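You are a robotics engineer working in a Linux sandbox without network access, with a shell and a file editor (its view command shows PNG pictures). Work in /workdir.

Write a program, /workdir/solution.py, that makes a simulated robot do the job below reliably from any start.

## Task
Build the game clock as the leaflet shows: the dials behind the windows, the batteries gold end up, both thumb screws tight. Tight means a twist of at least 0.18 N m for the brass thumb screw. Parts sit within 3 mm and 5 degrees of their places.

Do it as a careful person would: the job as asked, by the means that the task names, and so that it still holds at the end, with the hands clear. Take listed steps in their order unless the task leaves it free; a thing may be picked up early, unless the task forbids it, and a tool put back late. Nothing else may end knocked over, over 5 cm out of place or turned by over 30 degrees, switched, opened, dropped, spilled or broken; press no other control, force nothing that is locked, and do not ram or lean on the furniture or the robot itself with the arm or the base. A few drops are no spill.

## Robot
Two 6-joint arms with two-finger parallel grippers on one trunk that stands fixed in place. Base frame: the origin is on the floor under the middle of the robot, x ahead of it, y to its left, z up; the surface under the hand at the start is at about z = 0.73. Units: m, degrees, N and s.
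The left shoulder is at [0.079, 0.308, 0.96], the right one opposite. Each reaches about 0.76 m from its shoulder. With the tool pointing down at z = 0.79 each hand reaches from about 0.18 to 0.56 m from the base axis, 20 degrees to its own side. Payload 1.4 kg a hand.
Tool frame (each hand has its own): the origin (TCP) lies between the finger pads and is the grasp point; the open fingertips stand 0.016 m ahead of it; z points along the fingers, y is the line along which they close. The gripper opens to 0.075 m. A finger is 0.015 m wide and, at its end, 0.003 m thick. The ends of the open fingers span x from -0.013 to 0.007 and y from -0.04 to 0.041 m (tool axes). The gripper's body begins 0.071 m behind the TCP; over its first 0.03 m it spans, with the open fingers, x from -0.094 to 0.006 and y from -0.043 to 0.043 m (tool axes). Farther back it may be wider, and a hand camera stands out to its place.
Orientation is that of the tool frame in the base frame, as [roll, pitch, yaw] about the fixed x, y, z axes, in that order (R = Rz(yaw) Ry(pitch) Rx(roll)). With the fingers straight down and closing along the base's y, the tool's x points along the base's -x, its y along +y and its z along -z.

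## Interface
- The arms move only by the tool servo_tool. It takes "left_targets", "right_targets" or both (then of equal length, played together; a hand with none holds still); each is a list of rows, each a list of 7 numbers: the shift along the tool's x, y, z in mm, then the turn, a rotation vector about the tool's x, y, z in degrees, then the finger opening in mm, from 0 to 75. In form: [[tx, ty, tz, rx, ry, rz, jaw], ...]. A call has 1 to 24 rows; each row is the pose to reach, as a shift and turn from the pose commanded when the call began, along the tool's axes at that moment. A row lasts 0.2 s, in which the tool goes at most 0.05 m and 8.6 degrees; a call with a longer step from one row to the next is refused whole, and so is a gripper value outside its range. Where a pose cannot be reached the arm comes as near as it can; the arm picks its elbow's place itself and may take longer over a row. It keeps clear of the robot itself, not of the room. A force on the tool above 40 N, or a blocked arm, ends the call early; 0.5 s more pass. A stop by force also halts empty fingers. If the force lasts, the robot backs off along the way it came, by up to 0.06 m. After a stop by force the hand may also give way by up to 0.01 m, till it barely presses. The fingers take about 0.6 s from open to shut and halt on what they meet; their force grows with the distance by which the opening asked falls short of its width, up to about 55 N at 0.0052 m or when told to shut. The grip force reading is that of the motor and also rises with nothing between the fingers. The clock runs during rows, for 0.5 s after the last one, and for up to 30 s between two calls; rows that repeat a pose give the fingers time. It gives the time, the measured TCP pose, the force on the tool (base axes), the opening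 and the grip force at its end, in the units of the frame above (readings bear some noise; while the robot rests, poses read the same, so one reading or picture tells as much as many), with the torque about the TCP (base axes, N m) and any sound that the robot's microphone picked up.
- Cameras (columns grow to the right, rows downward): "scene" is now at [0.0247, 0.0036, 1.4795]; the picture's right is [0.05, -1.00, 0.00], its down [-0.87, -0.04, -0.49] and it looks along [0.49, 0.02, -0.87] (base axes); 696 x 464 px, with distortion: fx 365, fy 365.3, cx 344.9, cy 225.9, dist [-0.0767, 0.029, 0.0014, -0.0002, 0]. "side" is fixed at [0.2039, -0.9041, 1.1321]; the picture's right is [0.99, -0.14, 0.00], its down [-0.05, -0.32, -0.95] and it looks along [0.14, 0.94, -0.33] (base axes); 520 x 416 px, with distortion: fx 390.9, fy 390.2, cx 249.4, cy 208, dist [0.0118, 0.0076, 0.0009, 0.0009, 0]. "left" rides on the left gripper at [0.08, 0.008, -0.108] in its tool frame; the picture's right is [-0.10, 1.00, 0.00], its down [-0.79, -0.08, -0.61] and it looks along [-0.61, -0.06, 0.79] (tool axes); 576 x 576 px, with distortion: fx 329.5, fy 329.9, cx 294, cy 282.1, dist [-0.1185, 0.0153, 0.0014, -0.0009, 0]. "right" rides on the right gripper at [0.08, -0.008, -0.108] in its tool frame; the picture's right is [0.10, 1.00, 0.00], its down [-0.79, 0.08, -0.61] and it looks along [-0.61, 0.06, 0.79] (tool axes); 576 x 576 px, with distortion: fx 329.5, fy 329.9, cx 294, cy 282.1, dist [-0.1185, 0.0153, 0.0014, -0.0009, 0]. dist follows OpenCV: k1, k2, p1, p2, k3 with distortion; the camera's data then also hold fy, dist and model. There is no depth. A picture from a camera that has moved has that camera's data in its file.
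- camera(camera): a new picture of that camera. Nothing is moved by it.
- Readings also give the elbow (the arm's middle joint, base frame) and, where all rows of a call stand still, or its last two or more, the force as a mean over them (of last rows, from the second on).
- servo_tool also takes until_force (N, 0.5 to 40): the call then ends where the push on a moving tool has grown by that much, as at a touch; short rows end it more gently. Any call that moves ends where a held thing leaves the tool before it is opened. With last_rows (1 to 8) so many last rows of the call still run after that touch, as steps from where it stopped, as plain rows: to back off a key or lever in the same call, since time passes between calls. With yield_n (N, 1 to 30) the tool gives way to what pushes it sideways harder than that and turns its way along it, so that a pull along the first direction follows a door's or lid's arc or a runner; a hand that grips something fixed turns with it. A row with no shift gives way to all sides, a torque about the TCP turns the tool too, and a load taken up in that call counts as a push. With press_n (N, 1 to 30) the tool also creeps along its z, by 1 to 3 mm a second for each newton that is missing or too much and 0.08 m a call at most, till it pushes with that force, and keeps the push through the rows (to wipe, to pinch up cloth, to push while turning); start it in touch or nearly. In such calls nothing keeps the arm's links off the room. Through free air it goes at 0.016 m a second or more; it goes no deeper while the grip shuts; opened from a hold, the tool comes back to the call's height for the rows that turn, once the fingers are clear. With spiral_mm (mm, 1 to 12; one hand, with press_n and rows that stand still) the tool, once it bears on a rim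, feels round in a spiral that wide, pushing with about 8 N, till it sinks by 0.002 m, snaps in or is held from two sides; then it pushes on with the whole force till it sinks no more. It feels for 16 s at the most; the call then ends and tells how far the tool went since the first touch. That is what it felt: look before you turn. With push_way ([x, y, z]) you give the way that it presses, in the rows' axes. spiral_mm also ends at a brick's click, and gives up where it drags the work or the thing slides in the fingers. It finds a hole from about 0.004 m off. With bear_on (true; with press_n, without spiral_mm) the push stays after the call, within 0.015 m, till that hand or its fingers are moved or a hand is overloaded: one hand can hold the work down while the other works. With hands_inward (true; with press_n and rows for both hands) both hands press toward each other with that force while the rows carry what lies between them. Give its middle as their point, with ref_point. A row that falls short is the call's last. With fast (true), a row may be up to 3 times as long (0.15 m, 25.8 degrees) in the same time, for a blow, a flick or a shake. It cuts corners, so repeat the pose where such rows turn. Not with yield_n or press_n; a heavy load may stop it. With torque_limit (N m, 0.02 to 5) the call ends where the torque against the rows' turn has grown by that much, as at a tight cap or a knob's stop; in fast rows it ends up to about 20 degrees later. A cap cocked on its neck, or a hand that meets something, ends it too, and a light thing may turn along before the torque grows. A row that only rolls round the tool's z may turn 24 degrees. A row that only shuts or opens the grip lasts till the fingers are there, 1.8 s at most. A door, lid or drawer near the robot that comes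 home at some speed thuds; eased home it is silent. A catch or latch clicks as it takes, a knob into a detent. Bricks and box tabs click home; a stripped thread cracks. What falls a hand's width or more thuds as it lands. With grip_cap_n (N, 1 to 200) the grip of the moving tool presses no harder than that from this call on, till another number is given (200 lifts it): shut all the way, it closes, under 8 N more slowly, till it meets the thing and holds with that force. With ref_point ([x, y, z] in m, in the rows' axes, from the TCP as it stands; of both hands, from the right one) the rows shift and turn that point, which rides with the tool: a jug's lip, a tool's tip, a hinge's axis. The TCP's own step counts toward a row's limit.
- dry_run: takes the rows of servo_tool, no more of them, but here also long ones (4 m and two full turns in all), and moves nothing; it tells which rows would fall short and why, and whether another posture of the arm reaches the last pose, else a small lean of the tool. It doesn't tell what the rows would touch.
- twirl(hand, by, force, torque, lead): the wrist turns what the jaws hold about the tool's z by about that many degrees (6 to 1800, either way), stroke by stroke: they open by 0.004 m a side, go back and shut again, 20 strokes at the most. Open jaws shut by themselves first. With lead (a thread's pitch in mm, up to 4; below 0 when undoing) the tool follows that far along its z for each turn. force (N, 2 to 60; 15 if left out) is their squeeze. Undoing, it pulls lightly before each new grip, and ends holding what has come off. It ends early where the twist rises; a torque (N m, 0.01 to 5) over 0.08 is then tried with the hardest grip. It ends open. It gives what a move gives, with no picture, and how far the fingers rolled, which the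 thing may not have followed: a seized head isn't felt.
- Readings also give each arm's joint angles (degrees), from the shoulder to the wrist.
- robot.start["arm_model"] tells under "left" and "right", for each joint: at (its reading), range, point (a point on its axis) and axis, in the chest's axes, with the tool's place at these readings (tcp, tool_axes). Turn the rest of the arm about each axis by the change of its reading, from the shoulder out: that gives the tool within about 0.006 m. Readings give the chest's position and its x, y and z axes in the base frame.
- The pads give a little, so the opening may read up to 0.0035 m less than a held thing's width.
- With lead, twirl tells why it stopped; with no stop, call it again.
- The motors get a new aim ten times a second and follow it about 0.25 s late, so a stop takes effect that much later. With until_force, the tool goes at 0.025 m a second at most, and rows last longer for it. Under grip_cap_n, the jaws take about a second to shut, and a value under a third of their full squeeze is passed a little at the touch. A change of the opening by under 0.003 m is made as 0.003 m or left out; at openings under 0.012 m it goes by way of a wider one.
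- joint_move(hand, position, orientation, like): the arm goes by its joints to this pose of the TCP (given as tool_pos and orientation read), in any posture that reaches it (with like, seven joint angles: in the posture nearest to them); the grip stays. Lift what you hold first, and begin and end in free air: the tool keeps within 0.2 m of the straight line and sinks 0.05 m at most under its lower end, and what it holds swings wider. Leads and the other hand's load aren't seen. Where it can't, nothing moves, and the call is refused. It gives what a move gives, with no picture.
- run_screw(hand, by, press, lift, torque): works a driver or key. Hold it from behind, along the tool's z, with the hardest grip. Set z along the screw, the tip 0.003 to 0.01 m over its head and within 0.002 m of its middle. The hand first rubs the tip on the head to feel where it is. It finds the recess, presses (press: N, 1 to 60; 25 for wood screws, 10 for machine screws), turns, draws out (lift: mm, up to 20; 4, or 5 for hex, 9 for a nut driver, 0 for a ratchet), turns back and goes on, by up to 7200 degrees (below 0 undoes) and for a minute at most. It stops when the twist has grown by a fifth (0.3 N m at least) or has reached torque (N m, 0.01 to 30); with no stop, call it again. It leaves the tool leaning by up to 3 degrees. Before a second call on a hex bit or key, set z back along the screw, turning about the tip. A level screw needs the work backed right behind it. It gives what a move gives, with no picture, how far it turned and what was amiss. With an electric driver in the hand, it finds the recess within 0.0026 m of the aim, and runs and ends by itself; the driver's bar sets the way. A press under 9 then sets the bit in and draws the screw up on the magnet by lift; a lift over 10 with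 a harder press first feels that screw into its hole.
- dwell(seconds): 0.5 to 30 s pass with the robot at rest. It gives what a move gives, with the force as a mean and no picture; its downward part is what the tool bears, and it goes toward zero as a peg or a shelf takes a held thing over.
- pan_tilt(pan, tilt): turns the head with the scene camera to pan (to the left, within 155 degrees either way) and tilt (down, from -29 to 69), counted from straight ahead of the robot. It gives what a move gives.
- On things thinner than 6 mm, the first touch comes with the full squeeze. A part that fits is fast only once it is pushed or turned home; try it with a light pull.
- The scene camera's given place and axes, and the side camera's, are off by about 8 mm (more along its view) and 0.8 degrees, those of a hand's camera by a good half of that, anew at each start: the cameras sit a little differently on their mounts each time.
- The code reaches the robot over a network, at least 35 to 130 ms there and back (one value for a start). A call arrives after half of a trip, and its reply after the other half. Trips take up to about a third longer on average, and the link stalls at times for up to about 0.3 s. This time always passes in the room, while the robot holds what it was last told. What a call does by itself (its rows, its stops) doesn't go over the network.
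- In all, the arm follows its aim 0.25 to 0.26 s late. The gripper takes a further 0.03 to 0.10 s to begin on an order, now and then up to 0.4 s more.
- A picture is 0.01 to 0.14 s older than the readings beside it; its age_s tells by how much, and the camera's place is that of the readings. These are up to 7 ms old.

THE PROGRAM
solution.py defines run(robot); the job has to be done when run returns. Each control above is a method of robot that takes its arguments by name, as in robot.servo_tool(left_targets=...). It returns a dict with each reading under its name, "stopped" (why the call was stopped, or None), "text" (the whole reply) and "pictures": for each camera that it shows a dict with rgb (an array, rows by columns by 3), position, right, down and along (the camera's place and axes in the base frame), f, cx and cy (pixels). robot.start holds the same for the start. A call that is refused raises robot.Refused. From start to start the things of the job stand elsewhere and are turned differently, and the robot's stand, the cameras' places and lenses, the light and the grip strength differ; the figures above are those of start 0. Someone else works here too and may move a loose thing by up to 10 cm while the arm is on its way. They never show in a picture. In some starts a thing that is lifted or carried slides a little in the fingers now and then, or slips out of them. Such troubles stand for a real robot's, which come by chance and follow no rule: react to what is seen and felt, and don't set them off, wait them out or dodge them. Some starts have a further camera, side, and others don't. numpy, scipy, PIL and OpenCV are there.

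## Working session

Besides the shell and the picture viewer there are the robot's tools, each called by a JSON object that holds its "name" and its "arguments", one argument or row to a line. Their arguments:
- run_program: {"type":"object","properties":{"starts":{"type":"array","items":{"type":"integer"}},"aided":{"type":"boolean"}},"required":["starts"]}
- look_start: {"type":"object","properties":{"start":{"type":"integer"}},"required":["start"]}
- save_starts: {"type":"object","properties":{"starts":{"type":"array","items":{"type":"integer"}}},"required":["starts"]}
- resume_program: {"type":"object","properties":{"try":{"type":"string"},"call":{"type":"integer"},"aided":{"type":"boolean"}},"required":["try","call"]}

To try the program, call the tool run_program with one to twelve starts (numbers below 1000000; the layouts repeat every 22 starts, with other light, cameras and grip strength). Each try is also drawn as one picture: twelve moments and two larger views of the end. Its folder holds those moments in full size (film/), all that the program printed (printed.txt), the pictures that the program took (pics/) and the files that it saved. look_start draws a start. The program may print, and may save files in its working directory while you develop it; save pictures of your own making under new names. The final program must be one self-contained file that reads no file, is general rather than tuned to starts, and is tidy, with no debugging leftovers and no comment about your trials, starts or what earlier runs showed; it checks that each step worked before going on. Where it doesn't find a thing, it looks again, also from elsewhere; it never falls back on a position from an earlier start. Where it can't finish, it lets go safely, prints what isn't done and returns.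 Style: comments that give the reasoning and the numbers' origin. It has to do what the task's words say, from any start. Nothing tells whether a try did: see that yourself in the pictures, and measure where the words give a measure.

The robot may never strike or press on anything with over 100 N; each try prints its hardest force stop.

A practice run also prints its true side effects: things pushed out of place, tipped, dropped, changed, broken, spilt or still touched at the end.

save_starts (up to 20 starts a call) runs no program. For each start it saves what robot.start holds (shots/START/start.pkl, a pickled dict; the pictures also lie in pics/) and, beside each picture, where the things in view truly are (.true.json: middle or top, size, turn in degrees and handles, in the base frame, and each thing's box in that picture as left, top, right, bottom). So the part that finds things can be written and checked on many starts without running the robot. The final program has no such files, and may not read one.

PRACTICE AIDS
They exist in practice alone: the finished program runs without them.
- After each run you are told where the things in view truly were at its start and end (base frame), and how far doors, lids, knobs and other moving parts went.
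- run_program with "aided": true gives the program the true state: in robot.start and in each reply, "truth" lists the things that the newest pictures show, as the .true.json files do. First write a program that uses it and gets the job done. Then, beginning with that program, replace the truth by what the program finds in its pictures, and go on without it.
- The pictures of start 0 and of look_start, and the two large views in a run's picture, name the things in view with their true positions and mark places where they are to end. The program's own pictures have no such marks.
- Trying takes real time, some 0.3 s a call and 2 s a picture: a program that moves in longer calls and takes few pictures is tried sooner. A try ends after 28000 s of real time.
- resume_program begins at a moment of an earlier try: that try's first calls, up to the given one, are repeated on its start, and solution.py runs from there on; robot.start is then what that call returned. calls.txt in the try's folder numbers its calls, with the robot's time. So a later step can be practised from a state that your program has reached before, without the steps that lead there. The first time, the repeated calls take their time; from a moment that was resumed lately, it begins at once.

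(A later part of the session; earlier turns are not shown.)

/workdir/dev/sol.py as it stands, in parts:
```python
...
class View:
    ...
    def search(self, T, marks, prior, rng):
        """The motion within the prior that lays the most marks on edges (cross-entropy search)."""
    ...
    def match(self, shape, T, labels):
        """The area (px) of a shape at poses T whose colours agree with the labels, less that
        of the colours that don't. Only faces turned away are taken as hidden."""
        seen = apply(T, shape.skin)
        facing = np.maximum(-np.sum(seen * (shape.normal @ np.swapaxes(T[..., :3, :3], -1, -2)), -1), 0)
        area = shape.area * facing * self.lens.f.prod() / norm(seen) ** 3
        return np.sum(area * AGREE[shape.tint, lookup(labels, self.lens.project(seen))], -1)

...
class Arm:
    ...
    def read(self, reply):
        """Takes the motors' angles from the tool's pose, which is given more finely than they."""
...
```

```bash
cd /workdir; for s in 206 214; do echo ---- $s; grep -B9 -A4 "out of" runs/053_start$s/log.txt | cut -c1-130; done; cat src/60_motion.py | sed -n 1,314p
```

```text
---- 206
  screw False True [-0.6, 0.3, -4.4, 0.3, 0.5, 0.0] [-0.1  0.4  2.8] [0.8, 1.0, 2.0, -0.6, -0.1, 0.1]
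  screw True True [-0.5, 0.2, -4.1, 0.3, 0.4, 0.0] [0.3 0.5 6. ] [1.5, 2.3, 2.1, -0.6, 0.1, 0.9]
  screw False True [-0.6, 0.2, -4.5, 0.3, 0.4, 0.0] [-0.3 -0.1 -3.9] [0.7, 0.6, 1.6, -0.5, 0.2, -0.3]
  screw False True [-0.6, 0.2, -4.9, 0.3, 0.4, 0.0] [-0.   0.2 -1.4] [-0.0, 1.3, 2.4, -0.5, -0.1, 0.1]
  screw False True [-0.6, 0.2, -5.4, 0.3, 0.4, 0.0] [-0.1 -0.2  0.2] [-0.0, 2.1, 1.4, -0.5, -0.1, 0.2]
  screw False True [-0.6, 0.3, -5.8, 0.3, 0.4, 0.0] [0.1 0.3 2.5] [0.7, 2.0, 1.7, -0.4, 0.0, 0.4]
  screw False True [-0.6, 0.3, -6.2, 0.3, 0.4, 0.0] [-0.  -0.   0.7] [0.3, 1.8, 2.2, -0.7, 0.1, 0.1]
  screw False True [-0.6, 0.3, -6.3, 0.3, 0.4, 0.0] [-0.2  0.4 -0.2] [1.1, 0.8, 1.9, -0.4, 0.1, 0.3]
  twists 0.15 0.17 0.24 0.29 0.29 idle 0.07 [1.0, -0.1, 2.4, -0.4, 0.2, -2.6]
Trouble: the left arm was stopped: out of reach.
== tightening screw 2 | call 566 look 145 t 1095 cpu 119
twirl left tilt 0 stroke 150 t 1094.6
  screw True True [0.2, -0.2, 0.2, -0.4, -0.5, 0.0] [ -0.5  -0.7 -11.2] [1.0, 2.2, -22.6, 0.1, 0.1, -0.2]
  screw True True [0.2, -0.3, 0.5, -0.5, -1.0, 0.0] [-0.2  0.3  0.3] [-0.6, 0.4, -12.2, 0.4, -0.1, 0.0]
---- 214
case left cost 4.0 0 tilt 40/40 skew 0 t 146.8
  look 0 True False [0.2, 0.0, -0.3, -0.0, -0.0, 0.0]
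  look 1 True False [0.3, 0.1, -0.3, -0.0, 0.0, 0.0]
  look 2 True False [0.2, 0.0, -0.3, -0.0, 0.0, 0.0]
  miss [1.8, -0.1, 0.2, -0.0, 0.2, 0.0]
  width 5.7 of 6.0, 59 N
  hold True False case True [0.1, -1.0, -0.6, -0.5, -0.0, 0.1]
  hold True False case True [-0.2, -0.0, -0.2, -0.0, -0.1, -0.1]
  down [-1.1, 5.8, -0.5, -1.1, -0.1, 1.3]
Trouble: the left arm was stopped: out of reach.
== choosing its place | call 95 look 25 t 187 cpu 41
site (array([0.36, 0.16]), -90, []) [25.9 25.9 26.4]
== moving the case | call 95 look 25 t 187 cpu 53
case left cost 1.3 0 tilt 2/0 skew 0 t 187.3
# ----------------------------------------------------------------------------- collisions

def shut_hand():
    """The hand as spheres (x, y, z, radius) in the tool frame, the fingers as points; and the
    side to which each moves when the hand opens."""
    points = []
    for z in np.array([16, 12, 8, 4, 0, -6, -12, -20, -28, -35, -46, -52, -62]) * MM:
        far, thick = finger(z)
        count = int((FINGER_NEAR - far) / (5 * MM if z > -0.015 else 10 * MM)) + 2
        points.append(grid(np.linspace(far, FINGER_NEAR, count), (-thick, -1e-6, 1e-6, thick), [z], [0]))
    # Body, motor, and the camera on its stalk; each a few mm larger than it is.
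    body = grid(np.linspace(-82, -5, 5), np.linspace(-36, 36, 5), [-85], [17])
    rest = [(-44, 0, -110, 37), (-44, 0, -140, 37), (-44, 0, -166, 42), (-85, 0, -100, 17),
            (90, 0, -120, 19), (55, 0, -125, 18), (20, 0, -120, 20)]
    spheres = np.vstack(points + [body * MM, np.array(rest) * MM])
    return spheres[:, :3], spheres[:, 3], np.outer(np.sign(spheres[:, 1]) * (spheres[:, 3] == 0), Y)


HAND, HAND_RADII, HAND_SIDES = shut_hand()


def hand_points(width):
    return HAND + np.multiply.outer(np.divide(width, 2), HAND_SIDES)


def arm_spheres(frames):
    """The motor that stands out from the wrist, then upper arm and forearm, as spheres:
    centres (..., n, 3) and radii."""
    joints = [F[..., :3, 3] for F in frames]
    share = np.linspace(0, 1, 6)[:, None]
    links = [joints[j][..., None, :] * (1 - share) + joints[j + 1][..., None, :] * share for j in (1, 2)]
    centres = np.concatenate([apply(frames[4], [(0.072, 0, 0)])] + links, -2)
    return centres, np.r_[0.042, np.tile(np.linspace(0.048, 0.056, 6), 2)]


def nearest(points, radii, scene, cap):
    """For each row of spheres (n, m, 3): its least distance from (shape, pose) pairs, up to cap."""
    least = np.full(len(points), cap)
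    for shape, T in scene:
        rows, cols = np.nonzero(norm(points - apply(T, shape.middle)) < shape.radius + radii + cap)
        local = apply(inv(T), points[rows, cols])
        near = (np.abs(local - shape.middle) - (shape.high - shape.middle)).max(-1) < radii[cols] + cap
        np.minimum.at(least, rows[near], shape.distance(local[near]) - radii[cols[near]])
    return least


# The slab that the arms stand on and their feet, as far out as dry_run finds the robot's body.
STAND = Shape([box("dark", (-300, 158), (-520, 520), (700, 905))]
              + both(lambda s: [rod("dark", 105, (905, 1000), (60, s * 300))]))


class Hand:
    """Moves one arm, and knows what is in its way."""
    # Friction holds each joint back by about this much; both ways are learnt as it moves.
    BAND = np.array([0.25, 0.8, 0.55, 0.5, 0.45, 0.35]) * DEG
    STIFFNESS = np.array([80, 80, 80, 30, 10, 10.0])  # N m / rad, from the sag under the case

    def __init__(self, robot, world, arm):
        self.robot, self.world, self.arm = robot, world, arm
        self.other = next(a for a in world.arms if a is not arm)
        self.lag = np.array([-self.BAND, self.BAND])
        self.jaw, self.load, self.home = arm.width, 0.0, arm.q.copy()
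        self.span = 0.0  # the opening that was read when it gripped what it holds
        self.balks = 0  # how often that has failed to go into its seat since
        self.reply = robot.start
        self.sync()

    def held(self):
        return next(iter(self.world.children(self.arm)), None)

    def lost_hold(self):
        """The fingers have closed further, to under half: what they held is gone."""
        return self.held() is not None and self.arm.width < self.span / 2

    # -- what is in the way

    def spheres(self, arm, q, width, carried=None):
        frames = arm.frames(q)
        load = apply(carried[1], carried[0].body) if carried else np.zeros((0, 3))
        centres, radii = arm_spheres(frames)
        points = apply(frames[-1], hand_points(width)), apply(frames[-1], load), centres
        return np.concatenate(points, -2), np.r_[HAND_RADII, np.zeros(len(load)), radii]

    def clearance(self, q, width=None, carried=None, scene=None, cap=0.03, alone=False):
        """The least distance from the surroundings, up to cap, at each of the postures q.

        carried: (shape, pose in the tool) of what the hand holds. scene: (shape, pose) pairs.
        alone: as if the other arm were parked.
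        """
        world = self.world
        if scene is None:
            scene = world.obstacles()
        reached, q = room(q) > 0, np.nan_to_num(q)
        points, radii = self.spheres(self.arm, q, self.jaw if width is None else width, carried)
        height = points[..., 2] - TABLE - radii
        aside = np.maximum(world.ground.at(world.ground.free, points) - radii, height - 0.3)
        walls = world.ground.at(world.ground.room, points) - radii
        # The fingertips may come as near to the table, or to a wall, as a part there needs them to.
        tips = (radii == 0) & (np.arange(len(radii)) < len(HAND))
        least = np.minimum(np.min([height + 3 * MM * (radii == 0), aside, walls + 10 * MM * tips], (0, 2)),
                           nearest(points, radii, scene, cap))
        least = np.minimum(least, nearest(points[:, :-12], radii[:-12], [(STAND, np.eye(4))], cap))
        if carried:
            # A load stays above the table, in case it slips out.
            middle = apply(self.arm.tool(q) @ carried[1], carried[0].middle)
            least = np.minimum(least, np.maximum(world.ground.at(world.ground.inside, middle) / 2, 7 * MM))
        if not alone:
            theirs, sizes = self.spheres(self.other, self.other.q, self.other.width)
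            # Every fifth point will do, with 15 mm to spare.
            a, b = (np.flatnonzero((r > 0) | (np.arange(len(r)) % 5 == 0)) for r in (radii, sizes))
            apart = norm(points[:, a, None] - theirs[b]) - radii[a, None] - sizes[b] - 0.015
            least = np.minimum(least, apart.min((1, 2)))
        return np.where(reached, least, -1)

    def burden(self):
        thing = self.held()
        return thing and (thing.shape, thing.local)

    # -- moving

    def take(self, reply):
        """Takes in the readings of a reply."""
        for arm in self.world.arms:
            before = arm.q
            arm.read(reply)
            self.world.moved(arm, norm(arm.q - before))
        self.reply = reply
        self.world.tick(reply["time_s"])
        self.log("read", reply)  # DEV

    def command(self, q):
        """Commands a posture near by outright. Tells whether the robot took that.

        Rows count from the last command, which is never told; and the robot cuts a command
        short without a word where the arm is nearly stretched.
        """
        name, T = self.arm.name, chain(self.arm.base, q)[-1]
        angles = Rotation.from_matrix(T[:3, :3]).as_euler("xyz", degrees=True)
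        try:
            self.take(self.robot.joint_move(hand=name, position=T[:3, 3].tolist(), orientation=angles.tolist(),
                                            like=list(self.reply[name + "_joint angles"])))
        except self.robot.Refused:
            say("  refused", __import__("sys").exc_info()[1])  # DEV
            return False
        self.aim = q
        return True

    def sync(self):
        """Commands the posture that is read or, close to the robot's body, one nearer to home."""
        self.push = np.zeros(6)
        if not any(self.command(self.arm.q + share * (self.home - self.arm.q)) for share in (0, 0.05, 0.15, 0.4)):
            raise Trouble(f"the {self.arm.name} arm is stuck")

    def send(self, aims, **options):
        """Commands these joint angles in turn, a row each, as poses of the tool."""
        rows = [self.aim]
        for aim in aims:
            step = gap(*chain(self.arm.base, np.array([rows[-1], aim]))[-1])
            count = int(max(norm(step[:3]) / 0.04, norm(step[3:]) / (7.5 * DEG))) + 1
            rows += list(np.linspace(rows[-1], aim, count + 1)[1:])
        for first in range(0, len(rows) - 1, 24):
            part = np.array(rows[first:first + 25])
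            poses = chain(self.arm.base, part)[-1]
            targets = np.c_[gap(poses[0], poses[1:]) / np.repeat((MM, DEG), 3),
                            np.full(len(part) - 1, min(self.jaw / MM, 75))]
            self.aim = part[-1]
            try:
                self.take(self.robot.servo_tool(**{self.arm.name + "_targets": targets.tolist()}, **options))
                reason = self.reply["stopped"] or "out of reach" * ("out of reach" in self.reply["text"])
            except self.robot.Refused as refusal:
                reason = str(refusal)
            if reason:
                self.sync()
                raise Stopped(f"the {self.arm.name} arm was stopped: {reason}")

    def follow(self, path, free=True, **options):
        """Takes the motors along a path, aiming ahead by friction's lag and the load's sag.

        Returns how far the joints ended short. In free air the lags are corrected by that.
        """
        path, pushes, last = np.array(path), [], self.arm.q
        if room(path).min() < -DEG:
            raise Trouble(f"a move is out of the {self.arm.name} arm's reach")
        for q in path:
            self.push = np.clip(self.push + (q - last) / (0.1 * DEG), -1, 1)
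            pushes.append(self.push)
            last = q
        frames = chain(self.arm.base, path)
        sag = levers(frames, frames[-1][:, :3, 3], -Z * self.load) / self.STIFFNESS
        lags = self.lag.mean(0) + np.array(pushes) * np.diff(self.lag, axis=0) / 2
        # The shoulder's friction grows with its load: by half of the usual for each 0.25 m.
        lags[:, 1] *= 0.3 + 0.6 * self.arm.lever(path)[:, 1]
        aims = path - sag + lags
        self.send(list(aims) + [aims[-1]], **options)
        short = path[-1] - self.arm.q
        self.arm.side = np.where(np.abs(self.push) > 0.99, self.push, self.arm.side)
        if free:
            self.learn(short)
        self.log("follow", path[-1], self.aim, self.push, self.arm.q, self.load, free)  # DEV
        return short

    def learn(self, short, gain=0.35):
        self.lag += gain * np.clip(short, -DEG, DEG) * (np.outer((-1, 1), self.push) > 0.99)

    def grip(self, width):
        """Opens or shuts the fingers; the arm keeps its aim."""
        if abs(width - self.jaw) > 0.5 * MM:
            self.jaw = width
            self.send([self.aim] * 2)

    def straight(self, start, end, step=4 * MM):
        """Motor angles along a straight line of the tool, between two true poses."""
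        way = gap(start, end)
        count = int(max(norm(way[:3]) / step, norm(way[3:]) / (step * 5))) + 1
        return self.arm.angles(start @ nudge(np.outer(np.arange(1, count + 1) / count, way)), self.arm.side)

    def glide(self, end, step=6 * MM, free=True):
        """Moves the tool straight to a true pose."""
        return self.follow(self.straight(self.arm.tool(), end, step), free)

    def raised(self, q, lift, slants=(0, 0.5, 1), spare=8 * DEG):
        """A posture with the hand about so much higher: straight up if that leaves the joints
        enough to spare, else by leaning the upper arm back, which is always possible."""
        T = self.arm.tool(q)
        inward = unit((self.arm.base[:3, 3] - T[:3, 3]) * (1, 1, 0))
        for slant in slants:
            higher = self.arm.angles(shifted(T, lift * (Z + slant * inward)))
            if room(higher) > np.clip(room(q) - DEG, 2 * DEG, spare):
                return higher
        return q - np.eye(6)[1] * lift / norm((T[:3, 3] - self.arm.base[:3, 3])[:2])

    def route(self, start, goal, carried):
        """Corner postures of a free way between two postures, or None.

        If it can, the way keeps 25 mm clear, except near its ends, where it may begin as tight
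        as the ends themselves; and it passes above the tallest part (0.11 m), since someone
        may have moved one.
        """
        ends = self.clearance(np.array([start, goal]), carried=carried)
        tips = self.arm.tool(np.array([start, goal]))[:, :3, 3]
        known = {}

        def clear(a, b, floor, margin):
            q = np.linspace(a, b, int(np.abs(b - a).max() / (2.5 * DEG)) + 3)
            away = self.arm.tool(q)[:, None, :3, 3] - tips
            if ((away[..., 2] < 0.8 * norm(away[..., :2]) - 0.02).all(1) & (away[:, 0, 2] + tips[0, 2] < floor)).any():
                return False
            if (key := a.tobytes() + b.tobytes()) not in known:
                known[key] = self.clearance(q, carried=carried)
            need = np.minimum((np.minimum(ends, 0.4 * margin) + 8 * margin * norm(away)).min(1), margin)
            return (known[key] > need - 2 * MM).all()

        # The way bows outward round the shoulder, so the last choice draws the hand in as well.
        ups, downs = ([q] + [self.raised(q, lift) for lift in (0.04, 0.09, 0.14, 0.2)] + [self.raised(q, 0.14, [1])]
                      for q in (start, goal))
        for rule in ((TABLE + 0.13, 0.025), (TABLE + 0.13, 0.012), (0, 0.012), (0, 0.006)):
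            for i, j in sorted(np.ndindex(6, 6), key=lambda ij: sum(ij) + 0.1 * max(ij)):
                corners = [start, ups[i], downs[j], goal]
                if all(clear(*corners[k:k + 2], *rule) for k in (1, 0, 2)):
                    return corners[1 + (i == 0):3] + [goal] * (j > 0)
        # In a tight corner, some posture off the straight way may still lead round.
        vias = (ups[1] + downs[1]) / 2 + self.world.rng.normal(0, 20 * DEG, (150, 6))
        for via in vias[self.clearance(vias, carried=carried) > 0.025][:25]:
            corners = [start, ups[1], via, downs[1], goal]
            if all(clear(*corners[k:k + 2], *rule) for k in (0, 3, 2, 1)):
                return corners[1:]
        return None

    def travel(self, goal):
        """Goes to a posture by a free way, easing into each corner."""
        if room(goal) < 0:
            raise Trouble(f"a place is out of the {self.arm.name} arm's reach")
        corners = self.route(self.arm.q, goal, self.burden())
        if corners is None:
            raise Trouble(f"the {self.arm.name} arm finds no free way")
        path = [self.arm.q]
        for corner in corners:
            poses = self.arm.tool(np.linspace(path[-1], corner, 9))
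            steps = gap(poses[:-1], poses[1:])
            pace = 0.6 if self.load > 3 else 1
            count = int(max(norm(steps[:, :3]).sum() / 0.03, norm(steps[:, 3:]).sum() / (6 * DEG)) / pace) + 3
            ease = np.interp(np.arange(1, count + 1), np.arange(count + 1), np.r_[0, np.cumsum(
                np.minimum(np.minimum(np.arange(1, count + 1), np.arange(count, 0, -1)), 3))])
            path += list(path[-1] + np.outer(ease / ease[-1], corner - path[-1]))
        self.follow(path[1:], free=False)
        before = self.arm.tool()  # DEV
        if not self.command(self.aim):
            self.sync()
        if norm(gap(before, self.arm.tool())[:3]) > 2 * MM: say("  anchor", gap(before, self.arm.tool()))  # DEV
        if np.abs(goal - self.arm.q).max() > 4 * DEG:
            self.sync()
            raise Trouble(f"the {self.arm.name} arm did not get where it was sent")

    def rise(self, lift):
        """Backs off upward, as the hand came."""
        higher = self.raised(self.arm.q, lift, spare=2 * DEG)
        self.follow(np.linspace(self.arm.q, higher, int(lift / 0.01) + 2)[1:], free=False)

    def park(self):
        """Takes the arm out of the way: drawn in, high, and as far to its side as there is room.
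        With a load it stays out over the table."""
        rests = np.array([(np.sign(self.arm.base[1, 3]) * aside, *bends, 0, 0) for aside in (45, 30, 15, 0)
                          for bends in [(0, 10, -25), (15, -5, -25)] * bool(self.held()) or [(-15, 5, -10)]]) * DEG
        rest = rests[np.argmax(np.minimum(self.clearance(rests, carried=self.burden(), alone=True), 0.028))]
        if np.abs(self.arm.q - rest).max() > 5 * DEG:
            self.travel(rest)

    def look(self):
        picture = self.robot.camera(camera=self.arm.name)["pictures"][self.arm.name]
        self.log("look", picture)  # DEV
        return self.world.digest(self.arm, picture)

    def log(self, *a):  # DEV
        pass  # DEV
```

```bash
cd /workdir/dev; python vw.py 053_start217 125:100,100,400 126:100,100,400 130:100,100,400 q 2>&1 | tail -1; cp ../v/a.png ../v/b.png; python vw.py 053_start217 125:100,100,400 126:100,100,400 130:100,100,400 raw q >/dev/null; python -c "
import cv2,numpy as np
a,b=cv2.imread('/workdir/v/b.png'),cv2.imread('/workdir/v/a.png')
cv2.imwrite('/workdir/v/a.png',np.vstack([a[:480],b[:480]]))"; cat ../src/70_grips.py | sed -n 55,116p; cd ..; n=$(grep -n "call 657 look 154" runs/053_start217/log.txt | head -1| cut -d: -f1); sed -n "$n,$((n+45))p" runs/053_start217/log.txt | cut -c1-120
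```

```text
look 130
            a[free] for a in (tool, width, cost, approach, opening))


def workable(tools):
    """Grips that can come and go straight up: closing about level, fingers not level."""
    return (np.abs(tools[..., 2, 1]) < 0.48) & (tools[..., 2, 2] < -0.3)


class Seat:
    """A part's place in the case, and heights of its foot on the way there (mm): inside, where
    it can only slide on down; mouth, where it meets the tight opening; over, clear of all."""

    def __init__(self, kind, x, y, z, inside, mouth, over):
        self.kind, self.local, self.thing = kind, pose(p=np.array([x, y, z]) * MM), None
        self.inside, self.mouth, self.over = ((height - z) * MM for height in (inside, mouth, over))
        self.poses = alike(kind, self.local)
        self.drop = self.cost = None
        self.failures = []  # the moves to it that went wrong
        self.twist = 0.0  # of a screw, as measured (N m)

    def misfit(self, case, thing):
        """How far a thing is from this seat: shift and turn in the case's axes."""
        return gap(self.local, like(self.kind, inv(case.pose()) @ thing.pose(), self.local))

    def holds(self, case, thing):
        """Whether a thing is seen to sit here. Pictures are good to about 3 mm, and a thing that
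        is held up stands too high or leans. Little shows of one that sits deep."""
        off = self.misfit(case, thing) / max(self.mouth / 0.025, 1)
        return thing.belief > 0 and norm(off[:2]) < 5 * MM and off[2] < 4 * MM and norm(off[3:]) < 5 * DEG

    def fill(self, world, thing):
        """Takes a thing as sitting here, until a picture shows it otherwise."""
        world.reset(thing, world.case.pose() @ self.local, spread((0.5, 0.5, 1), 0.7), world.case)
        thing.play, thing.belief, self.thing = world.doubt(thing, spread((3, 3, 5), 5)), 2, thing

    def prepare(self, grips, scene):
        """How far above the seat each grip has to let go, so that the fingers clear the scene."""
        tools = self.poses[:, None] @ grips.tool
        widths = np.broadcast_to(grips.width + NARROW, tools.shape[:2])
        self.drop = np.full(tools.shape[:2], np.inf)
        left = workable(tools) & (np.abs(tools[..., 2, 1]) < 0.01) & (grips.cost < ROUGH)
        for drop in np.linspace(0, self.inside, int(self.inside / (3 * MM)) + 2):
            points = apply(shifted(tools[left], drop * Z), hand_points(widths[left]))
            free = nearest(points, HAND_RADII, scene, 3 * MM) > 2 * MM
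            self.drop[left] = np.where(free, drop, np.inf)
            left[left] = ~free
        self.cost = self.drop / 0.03 + (angle_between(tools[..., :3, 2], -Z) / (45 * DEG)) ** 2


def seats(grips):
    """The leaflet's steps 2 to 6. Seen from the windows, -x is on the left."""
    steps = [Seat("pane", 0, -28, 12, 50, 104, 112),
             *both(lambda s: [Seat("movement", s * 43, -10, 16, 40, 74, 112)]),
             Seat("rocker", 0, 0, 92, 97.5, 102, 112),
             *both(lambda s: [Seat("battery", s * 43, 19.3, 46, 67, 74, 112)]),
             Seat("top", 0, 0, 98, 101, 104, 116),
             Seat("black plunger", -43, 0, 100, 108, 118.7, 134),
             Seat("white plunger", 43, 0, 100, 108, 118.7, 134),
             *both(lambda s: [Seat("screw", s * 95, 0, 101.5, 105, 110.4, 122)])]
    for i, seat in enumerate(steps):
        seat.prepare(grips[seat.kind], [(SHAPES["case"], np.eye(4))] + [(SHAPES[s.kind], s.local) for s in steps[:i]])
    return steps
== the black plunger (part 8) | call 657 look 154 t 1245 cpu 125
black plunger right cost 0.0 7 tilt 0/0 skew 0 t 1227.1
  look 0 True False [35.8, 8.7, 53.5, -48.4, -173.4, -0.0]
Trouble: the black plunger lies otherwise than it seemed.
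== the black plunger (part 8) | call 665 look 155 t 1264 cpu 126
black plunger right cost 12.0 None tilt 50/40 skew 0 t 1264.4
  look 0 True True [-0.8, 0.2, 0.8, 0.0, -0.1, -0.0]
  look 1 True False [-1.0, 0.5, 0.9, 0.0, -0.2, -0.0]
  look 2 True False [-1.2, 0.5, 0.8, -0.0, -0.3, 0.0]
  miss [-0.2, -0.4, -0.1, 0.0, -0.1, 0.0]
  width 6.6 of 7.2, 52 N
  hold True False case False [1.6, -0.0, -0.8, -0.1, -0.4, -0.0]
  hold True False case False [0.5, -0.0, -0.1, 0.0, -0.2, 0.0]
  down [0.6, 1.0, -1.5, 0.1, -0.2, -0.1]
  put False [0.0, 0.0, 0.0, 0.0, 0.0, 0.0]
== the black plunger (part 8) | call 687 look 161 t 1301 cpu 130
black plunger right cost 1.6 8 tilt 40/50 skew 0 t 1301.2
  look 0 False True [0.0, 0.0, 0.0, 0.0, 0.0, 0.0]
  look 1 False False [0.0, 0.0, 0.0, 0.0, 0.0, 0.0]
Trouble: the black plunger is not where it was.
== the black plunger (part 8) | call 699 look 164 t 1325 cpu 131
black plunger right cost 2.0 8 tilt 35/55 skew 0 t 1324.6
  look 0 False True [0.0, 0.0, 0.0, -0.0, -0.0, 0.0]
  look 1 False False [0.0, 0.1, 0.0, -0.0, -0.0, 0.0]
Trouble: the black plunger is not where it was.
== the black plunger (part 8) | call 709 look 167 t 1342 cpu 133
black plunger right cost 3.4 9 tilt 20/70 skew 0 t 1341.6
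  look 0 True False [4.8, 0.3, 1.7, -0.6, -0.0, 1.5]
  look 1 True False [4.7, 0.6, 1.7, -0.6, 0.1, 1.7]
  look 2 True False [4.4, 0.6, 1.7, -0.6, 0.3, 1.7]
  miss [-0.4, 0.5, 0.1, -0.2, 0.1, 0.0]
  width 22.3 of 23.8, 52 N
  hold True False case False [-2.6, -0.2, 1.5, -0.2, 3.9, 0.0]
  hold True False case True [0.3, -0.1, 0.2, -0.1, 0.2, 0.0]
  hold True False case True [0.4, -0.0, 0.2, -0.1, 0.3, 0.0]
  peck 0 mouth 18.7 drop 0.0 [-1.0, 1.7, 16.3, 1.5, 0.9, 0.0]
  peck 1 mouth 18.7 drop 0.0 [-1.0, -0.0, 10.1, 0.4, 0.1, 0.0]
  peck 2 mouth 18.7 drop 0.0 [0.4, -0.1, -1.8, 0.4, 0.0, 0.0]
  hold True True case True [0.0, 0.0, -0.0, 0.0, 0.1, 0.0]
  depth [-3.3, 1.4, -1.3, 0.5, -0.0, 0.0]
  seated True False 3 [-6.2, 2.5, -1.3, -0.8, -0.6, 0.0]
  seated True False 3 [0.1, -0.0, -0.2, 0.0, 0.1, 0.0]
  seated True False 3 [-0.2, -0.3, -0.9, 0.3, -0.2, 0.0]
== the white plunger (part 9) | call 741 look 177 t 1393 cpu 138
white plunger right cost 0.0 7 tilt 1/0 skew 0 t 1393.1
  look 0 True False [0.0, -0.0, 0.0, -0.0, -0.0, 0.0]
```

View /workdir/v/a.png

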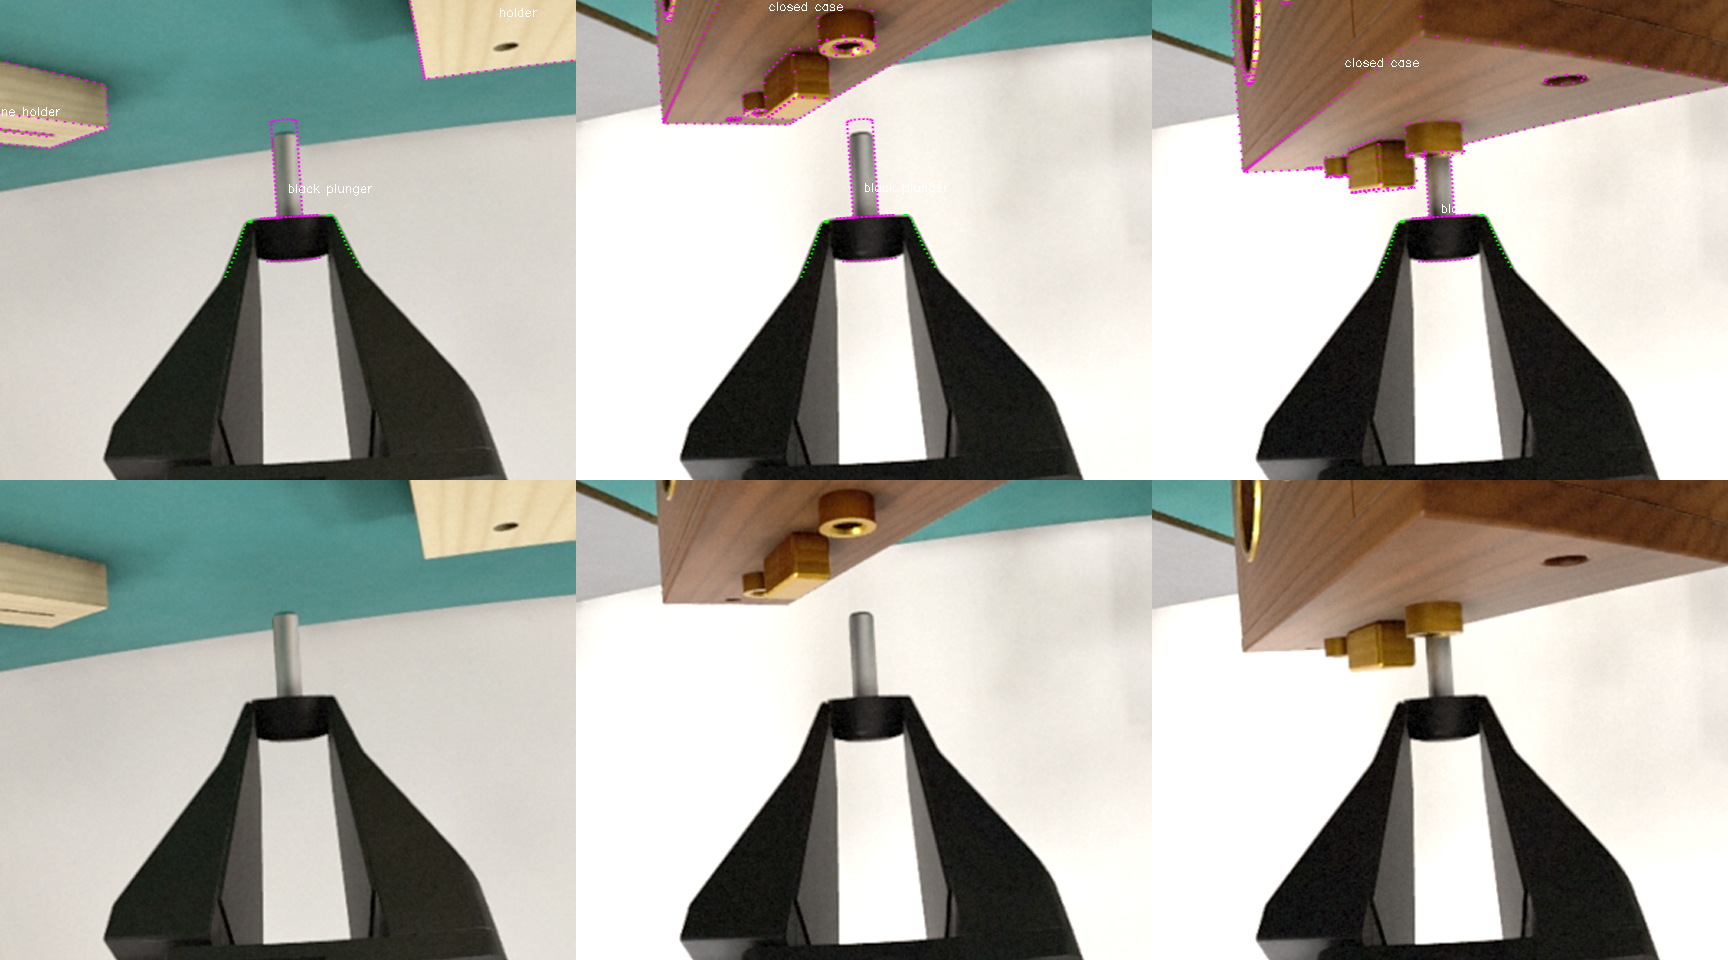

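```bash
cd /workdir; sed -n 1,287p src/40_vision.py
```

```text
# --------------------------------------------------------------------------------- vision

# Edges are sought in these mixtures of R, G and B; brightness counts little, since shadows
# change it too.
MIX = np.array([[1, -0.5, -0.5], [0, 0.87, -0.87], [0.2, 0.2, 0.2]], np.float32)
PAINT_MIX = np.array(list(PAINT.values())) @ MIX.T

# Typical looks of each colour in light, in shade and (brass) when it mirrors the table:
# log(R / G), log(B / G) and log(G / the table's G), each channel raised by 8 against noise.
LOOKS = {"table": ((-0.75, 0, 0), (-0.5, 0, 0.3), (-0.75, -0.03, -0.7), (-0.38, 0, 0.3)),
         "wood": ((0.5, -0.5, -0.6), (0.33, -0.3, -0.3), (0.5, -0.35, -1.3), (0.25, -0.3, -1.0)),
         "pine": ((0.08, -0.25, 0.6), (0.05, -0.35, -0.1), (0.05, -0.18, 0.7)),
         "brass": ((0.25, -1.2, 0.2), (0.2, -0.7, 0.5), (0.1, -1.2, -0.6), (-0.25, -0.9, -0.8),
                   (0.45, -0.95, -1.15)),
         "orange": ((0.75, -1.0, -0.2), (0.62, -0.55, 0.1)),
         "red": ((1.25, -0.05, -0.7), (0.8, 0, -0.2)),
         "blue": ((-0.8, 0.8, -0.8), (-0.6, 0.5, -1.1)),
         "dark": ((0, 0.05, -0.9), (0, 0, -1.7), (-0.25, 0, -1.3), (-0.05, 0.03, -0.25)),
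         "white": ((0, 0, 0.8), (-0.08, 0, 0.45), (0, 0.02, 0.25))}


def colour_table():
    """The nearest look for each cell of a grid over the three logarithms (16 steps a unit)."""
    looks = np.array(sum(LOOKS.values(), ()))
    names = np.array([COLOURS.index(name) for name in LOOKS for _ in LOOKS[name]], np.uint8)
    ticks = np.arange(-40, 40) / 16
    return np.array([names[norm((grid([red], ticks, ticks)[:, None] - looks) * (1, 1, 0.3)).argmin(1)]
                     for red in ticks]).reshape(80, 80, 80)


def agreement():
    """What a label (column) says for a surface of a colour (row): 1 for it, below 0 against."""
    table = np.full((len(COLOURS), UNSEEN + 1), -1.0, np.float32)
    table[:, COLOURS.index("table")], table[:, UNSEEN] = -1.5, 0
    np.fill_diagonal(table, 1)
    mistakes = {"wood": dict(dark=0, orange=0.3, brass=0, pine=-0.3), "pine": dict(white=0.3),
                "white": dict(pine=0, dark=-0.3), "orange": dict(wood=0, brass=0.3),
                "brass": dict(wood=0, pine=0, dark=0, orange=0.25), "blue": dict(dark=0),
                "dark": dict(wood=-0.3, table=-0.5), "hole": dict(dark=1, wood=0),
                "thread": dict(white=2, dark=1, pine=1, brass=0)}
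    for colour, labels in mistakes.items():
        table[COLOURS.index(colour), [COLOURS.index(label) for label in labels]] = list(labels.values())
    table[[COLOURS.index(colour) for colour in ("steel", "glass", "slot", "bezel", "stem")]] = 0
    # A polished stem mirrors the table when it stands, and the ceiling when it lies.
    table[COLOURS.index("stem"), [COLOURS.index(label) for label in ("white", "dark", "pine")]] = 1, 0.4, 0.4
    return table


LABELS, AGREE = colour_table(), agreement()


class Lens:
    """A camera's optics, and what its pictures have told of its colour cast and exposure."""
    casts, exposure = (), PAINT["table"][1]

    def __init__(self, picture):
        self.f = np.array([picture["f"], picture["fy"]])
        self.centre = np.array([picture["cx"], picture["cy"]])
        self.dist = np.array(picture["dist"], float)
        self.size = np.array(picture["rgb"].shape[1::-1])

    def project(self, points):
        """Pixels of points in the camera's axes; those behind it land far outside."""
        depth = np.maximum(points[..., 2], 5 * MM)
        x, y = points[..., 0] / depth, points[..., 1] / depth
        k1, k2, p1, p2, k3 = self.dist
        r = np.minimum(x * x + y * y, 4)
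        gain = 1 + r * (k1 + r * (k2 + r * k3))
        seen = np.stack([x * gain + 2 * p1 * x * y + p2 * (r + 2 * x * x),
                         y * gain + 2 * p2 * x * y + p1 * (r + 2 * y * y)], -1)
        return np.where(depth[..., None] > 5 * MM, np.clip(seen, -3, 3), -3) * self.f + self.centre

    def rays(self, pixels):
        K = np.array([[self.f[0], 0, self.centre[0]], [0, self.f[1], self.centre[1]], Z])
        flat = cv2.undistortPointsIter(np.asarray(pixels, float).reshape(-1, 1, 2), K, self.dist,
                                       None, None, (cv2.TERM_CRITERIA_COUNT, 15, 0))
        return np.c_[flat[:, 0], np.ones(len(flat))]


def lookup(image, pixels):
    """An image's values at pixels; its border stands for everything outside."""
    u = np.clip(pixels[..., 0] + 0.5, 0, image.shape[1] - 1).astype(int)
    v = np.clip(pixels[..., 1] + 0.5, 0, image.shape[0] - 1).astype(int)
    return image[v, u]


def cast(scene, rays):
    """Casts camera rays at (shape, pose) pairs; what they miss is taken for table."""
    depth, colour, face = np.full(len(rays), 9.0), np.zeros(len(rays), int), np.zeros(len(rays), int)
    ways = unit(rays)
    for shape, T in scene:
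        middle = apply(T, shape.middle)
        near = np.flatnonzero(norm(middle - ways * (ways @ middle)[:, None]) < shape.radius)
        if len(near):
            found = shape.cast(inv(T)[:3, 3], rays[near] @ T[:3, :3])
            first = found[0] < depth[near]
            depth[near[first]], colour[near[first]], face[near[first]] = (a[first] for a in found)
    return depth, colour, face


class View:
    """One picture, with its colours sorted out and the robot's own hand masked."""

    def __init__(self, picture, lens):
        self.lens = lens
        rgb = cv2.GaussianBlur(picture["rgb"].astype(np.float32), (0, 0), 0.7)
        # The grey gripper body fills the bottom middle of every picture: the white reference.
        height, width = rgb.shape[:2]
        grey = rgb[-height // 10:, 2 * width // 5:3 * width // 5].mean((0, 1))
        lens.casts += (grey / grey[1],)
        rgb /= np.median(lens.casts, 0)
        log = np.log(rgb + 8)
        red, blue = log[..., 0] - log[..., 1], log[..., 2] - log[..., 1]
        teal = rgb[::4, ::4, 1][(red[::4, ::4] < -0.45) & (np.abs(blue[::4, ::4]) < 0.2)]
        if len(teal) > 800:
            lens.exposure = float(np.median(teal))
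        self.exposure = lens.exposure  # DEV
        self.features = rgb @ MIX.T * np.float32(PAINT["table"][1] / lens.exposure)
        cells = (np.clip(a * 16 + 40.5, 0, 79).astype(np.uint8)
                 for a in (red, blue, log[..., 1] - np.float32(np.log(lens.exposure + 8))))
        self.light = cv2.dilate(self.features[..., 2], np.ones((5, 5)))
        self.colours = LABELS[tuple(cells)]
        self.labels = self.colours

    def hide(self, mask):
        self.labels = np.where(mask, np.uint8(UNSEEN), self.colours)

    def marks(self, shape, T, others):
        """The edges of a shape at pose T that should show, among the other things.

        Returns points on them, the direction across each and the step of colour that way. A
        crease within one colour has a step of unknown sign, and so has mirroring steel.
        """
        pixel = norm(apply(T, shape.middle)) / self.lens.f[0]
        piece, spot, way = shape.edges(inv(T)[:3, 3], pixel * np.clip(shape.radius / pixel / 25, 3, 8))
        points = shape.place(piece, spot)
        seen = apply(T, points)
        keep = lookup(self.labels, self.lens.project(seen)) != UNSEEN
        if (rim := shape.end_rim(inv(T)[:3, 3])) is not None:
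            keep &= np.abs(points[:, 2] - rim[2]) < 1.5 * MM
        keep = np.flatnonzero(keep)
        seen = seen[keep]
        across = unit(np.cross(seen, way[keep] @ T[:3, :3].T))
        ray, aside = seen / seen[:, 2:], across * 1.3 / self.lens.f[0]
        found = cast([(shape, T)] + others, np.vstack([ray, ray - aside, ray + aside]))
        depth, colour, face = (a.reshape(3, -1) for a in found)
        # Where no table shows behind a thing, it is mostly a light wall, the leaflet or deep shade.
        beyond, bare = self.lens.project(np.array([ray - 4 * aside, ray + 4 * aside])), depth[1:] >= 9
        colour[1:][bare & (lookup(self.colours, beyond) == COLOURS.index("white"))] = COLOURS.index("white")
        colour[1:][bare & (lookup(self.features[..., 2], beyond) < 15)] = COLOURS.index("dark")
        plain = colour[1] == colour[2]
        shows = ~plain | (face[1] != face[2]) | (np.abs(depth[1] - depth[2]) > 8 * MM)
        shows &= depth[0] > seen[:, 2] - 0.6 * MM
        step = PAINT_MIX[colour[2]] - PAINT_MIX[colour[1]] * ~plain[:, None]
        plain |= np.isin(colour[1:], (COLOURS.index("steel"), COLOURS.index("stem"))).any(0)
        keep = keep[shows]
        self.dev = piece[keep], spot[keep]  # DEV
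        return points[keep], across[shows] @ T[:3, :3], step[shows], plain[shows]

    def slopes(self, T, points, across):
        """Where marks fall, their normals there, and how far a small motion moves them."""
        seen = apply(T, points)
        pixels = self.lens.project(seen)
        by_axis = (self.lens.project(seen[:, None] + T[:3, :3].T * 1e-5) - pixels[:, None]) / 1e-5
        along = np.einsum("nk,nkp->np", np.cross(across, seen @ T[:3, :3]), by_axis)
        normals = unit(along[:, ::-1] * (1, -1))
        normals *= np.sign(np.einsum("nk,nkp,np->n", across, by_axis, normals))[:, None]
        slope = np.einsum("nkp,np->nk", by_axis, normals)
        return pixels, normals, np.c_[slope, np.cross(points, slope)]

    def crossings(self, pixels, normals, step, plain, reach):
        """Edges of the right colour step along each normal: offsets and strengths (0 to 1)."""
        offsets = np.arange(-reach - 1.5, reach + 1.6, 0.5)
        profile = 0
        for aside in (-1.2, 0, 1.2):
            at = (pixels + aside * normals[:, ::-1] * (1, -1))[:, None] + offsets[:, None] * normals[:, None]
            profile = profile + cv2.remap(self.features, at.astype(np.float32), None, cv2.INTER_LINEAR,
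                                          borderMode=cv2.BORDER_REPLICATE) / 3
        rise = np.einsum("nsk,nk->ns", profile[:, 4:] - profile[:, :-4], unit(step))
        rise[plain] = np.abs(rise[plain])
        before, here, after = rise[:, :-2], rise[:, 1:-1], rise[:, 2:]
        # Steps under 2 are grain; a third of the expected step counts in full.
        full = np.clip(norm(step) / 3, 6, 18)[:, None]
        strength = np.clip((here - 2) / full, 0, 1) * (here >= before) * (here > after)
        fine = 0.25 * np.clip((before - after) / np.minimum(before - 2 * here + after, -1e-6), -1, 1)
        return offsets[3:-3] + fine, strength

    def search(self, T, marks, prior, rng):
        """The motion within the prior that lays the most marks on edges (cross-entropy search)."""
        points, across, step, plain = (m[::len(m) // 200 + 1] for m in marks)
        pixels, normals, J = self.slopes(T, points, across)
        doubt = np.sqrt(np.einsum("ni,ij,nj->n", J, prior, J).mean())
        if doubt < 0.6:
            return np.zeros(6)
        reach = int(min(3.5 * doubt + 2, 45))
        strength = self.crossings(pixels, normals, step, plain, reach)[1] * np.where(plain, 0.4, 1)[:, None]
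        root = np.linalg.cholesky(prior)
        J, mean, scatter = J @ root, np.zeros(6), np.eye(6) * 1.5
        for _ in range(6):
            blur = max(0.35 * np.sqrt(np.einsum("ni,ij,nj->n", J, scatter, J).mean()), 0.7)
            bell = np.exp(-0.5 * (np.arange(-int(6 * blur), int(6 * blur) + 1) / (2 * blur)) ** 2)
            near = np.minimum(cv2.filter2D(strength, -1, bell[None], borderType=cv2.BORDER_CONSTANT), 1)
            tries = np.vstack([mean, rng.multivariate_normal(mean, scatter, 400)])
            column = np.clip((tries @ J.T + reach) * 2 + 0.5, 0, near.shape[1] - 1).astype(int)
            score = 60 * near[np.arange(len(J)), column].mean(1) - 0.5 * norm(tries) ** 2
            best = tries[np.argsort(-score)[:24]]
            mean, scatter = best[:8].mean(0), np.cov(best.T) + 0.05 * scatter
        return root @ mean

    def align(self, marker, T, prior, rng):
        """Fits a pose near T (with this covariance) to the edges that marker(pose) names.

        Returns the motion from T, the edges' information on it (matrix, vector), the share of
        the clear marks that were found and their number; None if too little of the thing shows.
        """
        marks = marker(T)
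        if len(marks[0]) < 10:
            return None
        motion = self.search(T, marks, prior, rng)
        if motion.any():
            marks = marker(T @ nudge(motion))
        points, across, step, plain = marks
        # An edge has to show if its colours differ well, unless it lies in deep shade.
        lit = lookup(self.light, self.lens.project(apply(T @ nudge(motion), points))) > 17
        clear = ~plain & (norm(step) > 25) & lit
        if clear.sum() < 8:
            return None
        stiffness = np.linalg.inv(prior)
        for reach, soft in ((4, 1.5), (3, 1.0), (2, 0.7), (2, 0.5), (2, 0.5)):
            pixels, normals, J = self.slopes(T @ nudge(motion), points, across)
            offsets, strength = self.crossings(pixels, normals, step, plain, reach)
            pick = np.arange(len(J)), (strength * np.exp(-(offsets / reach) ** 2)).argmax(1)
            offsets, strength = offsets[pick], strength[pick]
            # A mark is good to 0.7 px. Beyond 60 marks, more of them share the same errors.
            weight = strength * np.where(plain, 0.4, 1) / (1 + (offsets / soft) ** 2)
            weight /= 0.7 ** 2 * max(1, weight.sum() / 60)
            matrix = J.T @ (J * weight[:, None])
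            vector = J.T @ (weight * offsets) + matrix @ motion
            motion = np.linalg.solve(matrix + stiffness, vector)
        self.fit = pixels, normals, offsets, strength, marks  # DEV
        # A long thing that has slid along itself misses only its ends, so the direction in
        # which the fewest edges are found counts as much as all the others.
        found = (strength > 0.3) & (np.abs(offsets) < 1.2) & clear
        A, B = (normals[m].T @ normals[m] + 1.5 * np.eye(2) for m in (clear, found))
        weakest = np.linalg.eigvals(np.linalg.solve(A, B)).real.min()
        return motion, matrix, vector, (found.sum() / clear.sum() + weakest) / 2, clear.sum()

    def match(self, shape, T, labels):
        """The area (px) of a shape at poses T whose colours agree with the labels, less that
        of the colours that don't. Only faces turned away are taken as hidden."""
        seen = apply(T, shape.skin)
        facing = np.maximum(-np.sum(seen * (shape.normal @ np.swapaxes(T[..., :3, :3], -1, -2)), -1), 0)
        area = shape.area * facing * self.lens.f.prod() / norm(seen) ** 3
        return np.sum(area * AGREE[shape.tint, lookup(labels, self.lens.project(seen))], -1)

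    def outline(self, shape, T, margin):
        """A mask of all that a shape covers, grown by a margin (px)."""
        mask = np.zeros(self.labels.shape, np.uint8)
        seen = apply(T, shape.body)
        if seen[:, 2].max() > 0.02:
            hull = cv2.convexHull(self.lens.project(seen[seen[:, 2] > 0.02]).round().astype(np.int32))
            cv2.fillConvexPoly(mask, hull, 1)
            cv2.polylines(mask, [hull], True, 1, 2 * margin + 1)
        return mask > 0

    def check(self, shape, T, others):
        """Compares the picture's colours with a shape at pose T.

        Returns how well they agree on its visible part (up to 1), how much of its main colour
        lies unexplained just outside it (as a share of that part), and that part's share.
        """
        pixels = self.lens.project(apply(T, shape.body))
        low, high = np.clip([pixels.min(0), pixels.max(0)], -0.3 * self.lens.size, 1.3 * self.lens.size)
        step = max((high - low).max() / 44, 0.7)
        ticks = [np.arange(a - 5 * step, b + 5 * step, step) for a, b in zip(low, high)]
        pixels = grid(*ticks)
        rays, label = self.lens.rays(pixels), lookup(self.labels, pixels)
        (depth, colour, _), behind = cast([(shape, T)], rays), cast(others, rays)[0]
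        covers = (depth < 9).reshape(len(ticks[0]), -1).astype(np.uint8)
        shows = (depth < behind + MM) & (depth < 9) & (label != UNSEEN)
        telling = shows & AGREE[colour].any(1)
        if not telling.any():
            return 1, 0, shows.sum() / (covers.sum() + 1)
        fringe = (cv2.dilate(covers, np.ones((11, 11))) > cv2.dilate(covers, np.ones((3, 3)))).ravel()
        spill = fringe & (behind >= 9) & (label == shape.colour[0])
        return AGREE[colour, label][telling].mean(), spill.sum() / telling.sum(), shows.sum() / covers.sum()
```

```bash
cd /workdir; cat > dev/st3.py <<'E'
import re,glob,sys
rows=[]
for f in sorted(glob.glob('/workdir/runs/0[456]*/log.txt')):
    if int(f.split('/')[-2][:3])<int(sys.argv[1]): continue
    for blk in open(f).read().split('\n== ')[1:]:
        L=blk.split('\n')
        if not re.match(r'the (\w+ plunger|screw) \(',L[0]) or not any('peck' in l for l in L): continue
        holds=[[float(x) for x in re.search(r'\[(.*)\]',l).group(1).split(',')] for l in L if l.startswith('  hold')]
        pk=[l for l in L if l.startswith('  peck')]
        n0=next(i for i,l in enumerate(L) if l.startswith('  peck'))
        pre=[[float(x) for x in re.search(r'\[(.*)\]',l).group(1).split(',')] for l in L[:n0] if l.startswith('  hold')]
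        tot=[round(sum(h[i] for h in pre),1) for i in range(6)]
        tilt=re.search(r'tilt (\S+)',L[1]).group(1) if 'tilt' in L[1] else '?'
        rows.append((L[0].split(' (')[0][4:],f.split('/')[-2],tilt,len(pk),tot,'Trouble' in blk,re.search(r'\[(.*)\]',pk[-1]).group(1)))
for k in('black plunger','white plunger','screw'):
    R=[r for r in rows if r[0]==k];print(k,len(R),'pecks',sorted(r[3] for r in R))
    for r in R:
        if r[3]>6 or r[5] or abs(r[4][0])>4 or abs(r[4][1])>4: print('  ',*r[1:])
E
python dev/st3.py 44
```

```text
black plunger 37 pecks [2, 2, 2, 2, 2, 2, 2, 2, 2, 2, 2, 2, 2, 2, 2, 2, 2, 2, 2, 2, 2, 2, 2, 3, 3, 3, 3, 3, 4, 4, 7, 9, 15, 40, 40, 40, 40]
   048_start196 40/40 7 [-0.6, -0.1, -0.1, -0.1, -0.5, 0.0] False -0.2, 0.7, -0.7, -0.2, -0.1, 0.0
   048_start202 30/30 9 [-1.9, 0.0, 0.3, 0.0, 1.8, 0.0] False -1.9, -0.6, -1.1, 0.4, -0.1, 0.0
   048_start203 10/10 40 [-5.2, 0.2, -0.1, -0.2, 7.4, 0.0] True 2.0, -1.0, 19.6, -0.4, -0.0, 0.0
   048_start203 10/20 40 [0.6, 0.0, -0.3, 0.0, -0.3, 0.0] True 0.7, -1.2, 19.1, -0.4, 0.3, 0.0
   053_start207 10/0 15 [1.3, 0.0, -0.1, -0.3, -0.2, 0.0] False 1.4, 0.9, 2.4, 0.7, -0.5, 0.0
   053_start217 55/55 40 [-10.8, 0.7, -0.3, 0.9, 2.7, 0.0] True 0.7, 0.8, 8.9, 0.8, -2.8, 0.0
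   053_start217 16/60 40 [-0.8, 0.0, -0.2, 0.0, 0.1, 0.0] True 0.1, -1.3, 9.2, 0.4, -2.5, 0.0
white plunger 32 pecks [2, 2, 2, 2, 2, 2, 2, 2, 2, 2, 2, 2, 2, 2, 2, 2, 2, 2, 2, 2, 2, 2, 2, 2, 2, 3, 3, 3, 4, 4, 5, 5]
screw 70 pecks [1, 1, 1, 1, 1, 1, 1, 1, 1, 1, 1, 1, 1, 1, 1, 1, 1, 1, 1, 1, 1, 1, 1, 1, 1, 1, 1, 1, 1, 1, 1, 1, 1, 1, 1, 1, 1, 2, 2, 2, 2, 2, 2, 2, 2, 2, 2, 2, 2, 3, 3, 3, 3, 3, 3, 3, 4, 4, 5, 6, 10, 11, 11, 19, 40, 40, 40, 40, 40, 40]
   044_start191 35/30 40 [2.3, 0.0, -1.2, 0.3, -1.5, 0.0] True 0.6, -2.2, 7.4, 0.1, 0.9, 0.0
   044_start191 11/30 40 [0.0, 0.0, 0.0, 0.0, 0.0, 0.0] True 0.7, -0.8, 7.2, 0.4, 0.7, 0.0
   044_start191 10/30 40 [0.0, 0.0, 0.0, 0.0, 0.0, 0.0] True -0.1, -1.1, 8.1, 1.2, 1.0, 0.0
   044_start191 18/40 3 [-8.2, 0.1, 2.5, 0.1, 5.0, 0.0] False 1.4, -0.8, 0.1, -0.1, 0.1, 0.0
   048_start199 19/50 2 [5.7, 0.7, 0.1, 0.2, 3.0, 0.0] False -2.0, 2.7, 0.4, 0.7, 0.7, 0.0
   048_start200 26/40 40 [3.2, -0.4, -1.5, -0.7, 3.2, 0.0] True 1.6, -0.9, 8.4, -1.1, -0.1, 0.0
   048_start201 18/50 40 [2.7, -0.4, 1.2, -1.4, -3.5, 0.0] True 3.2, -1.1, 9.1, 0.0, -1.5, 0.0
   048_start201 13/50 40 [0.0, 0.0, 0.0, 0.0, 0.0, 0.0] True 2.9, -0.1, 8.6, 0.1, -0.5, 0.0
   053_start206 25/40 19 [1.5, -0.4, -0.5, -0.3, 0.3, 0.0] False -1.0, 1.1, 2.1, -0.2, -0.0, 0.0
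   053_start210 28/70 10 [-4.9, -0.3, -0.9, 0.0, 8.0, 0.1] True -0.0, 0.9, 0.7, 0.5, 0.7, 0.0
   053_start210 36/30 6 [0.8, 0.0, -1.1, 0.0, -1.6, 0.0] True 0.7, -0.8, 0.7, -0.5, -0.9, 0.0
   053_start213 13/30 11 [0.0, 0.0, -0.2, 0.0, -0.2, 0.0] False 1.3, -0.3, 1.5, 0.2, -0.1, 0.0
   053_start213 26/40 11 [2.2, 0.3, -0.5, 0.4, -2.5, 0.0] False -0.5, -0.3, 1.8, 0.0, 0.2, 0.0
```

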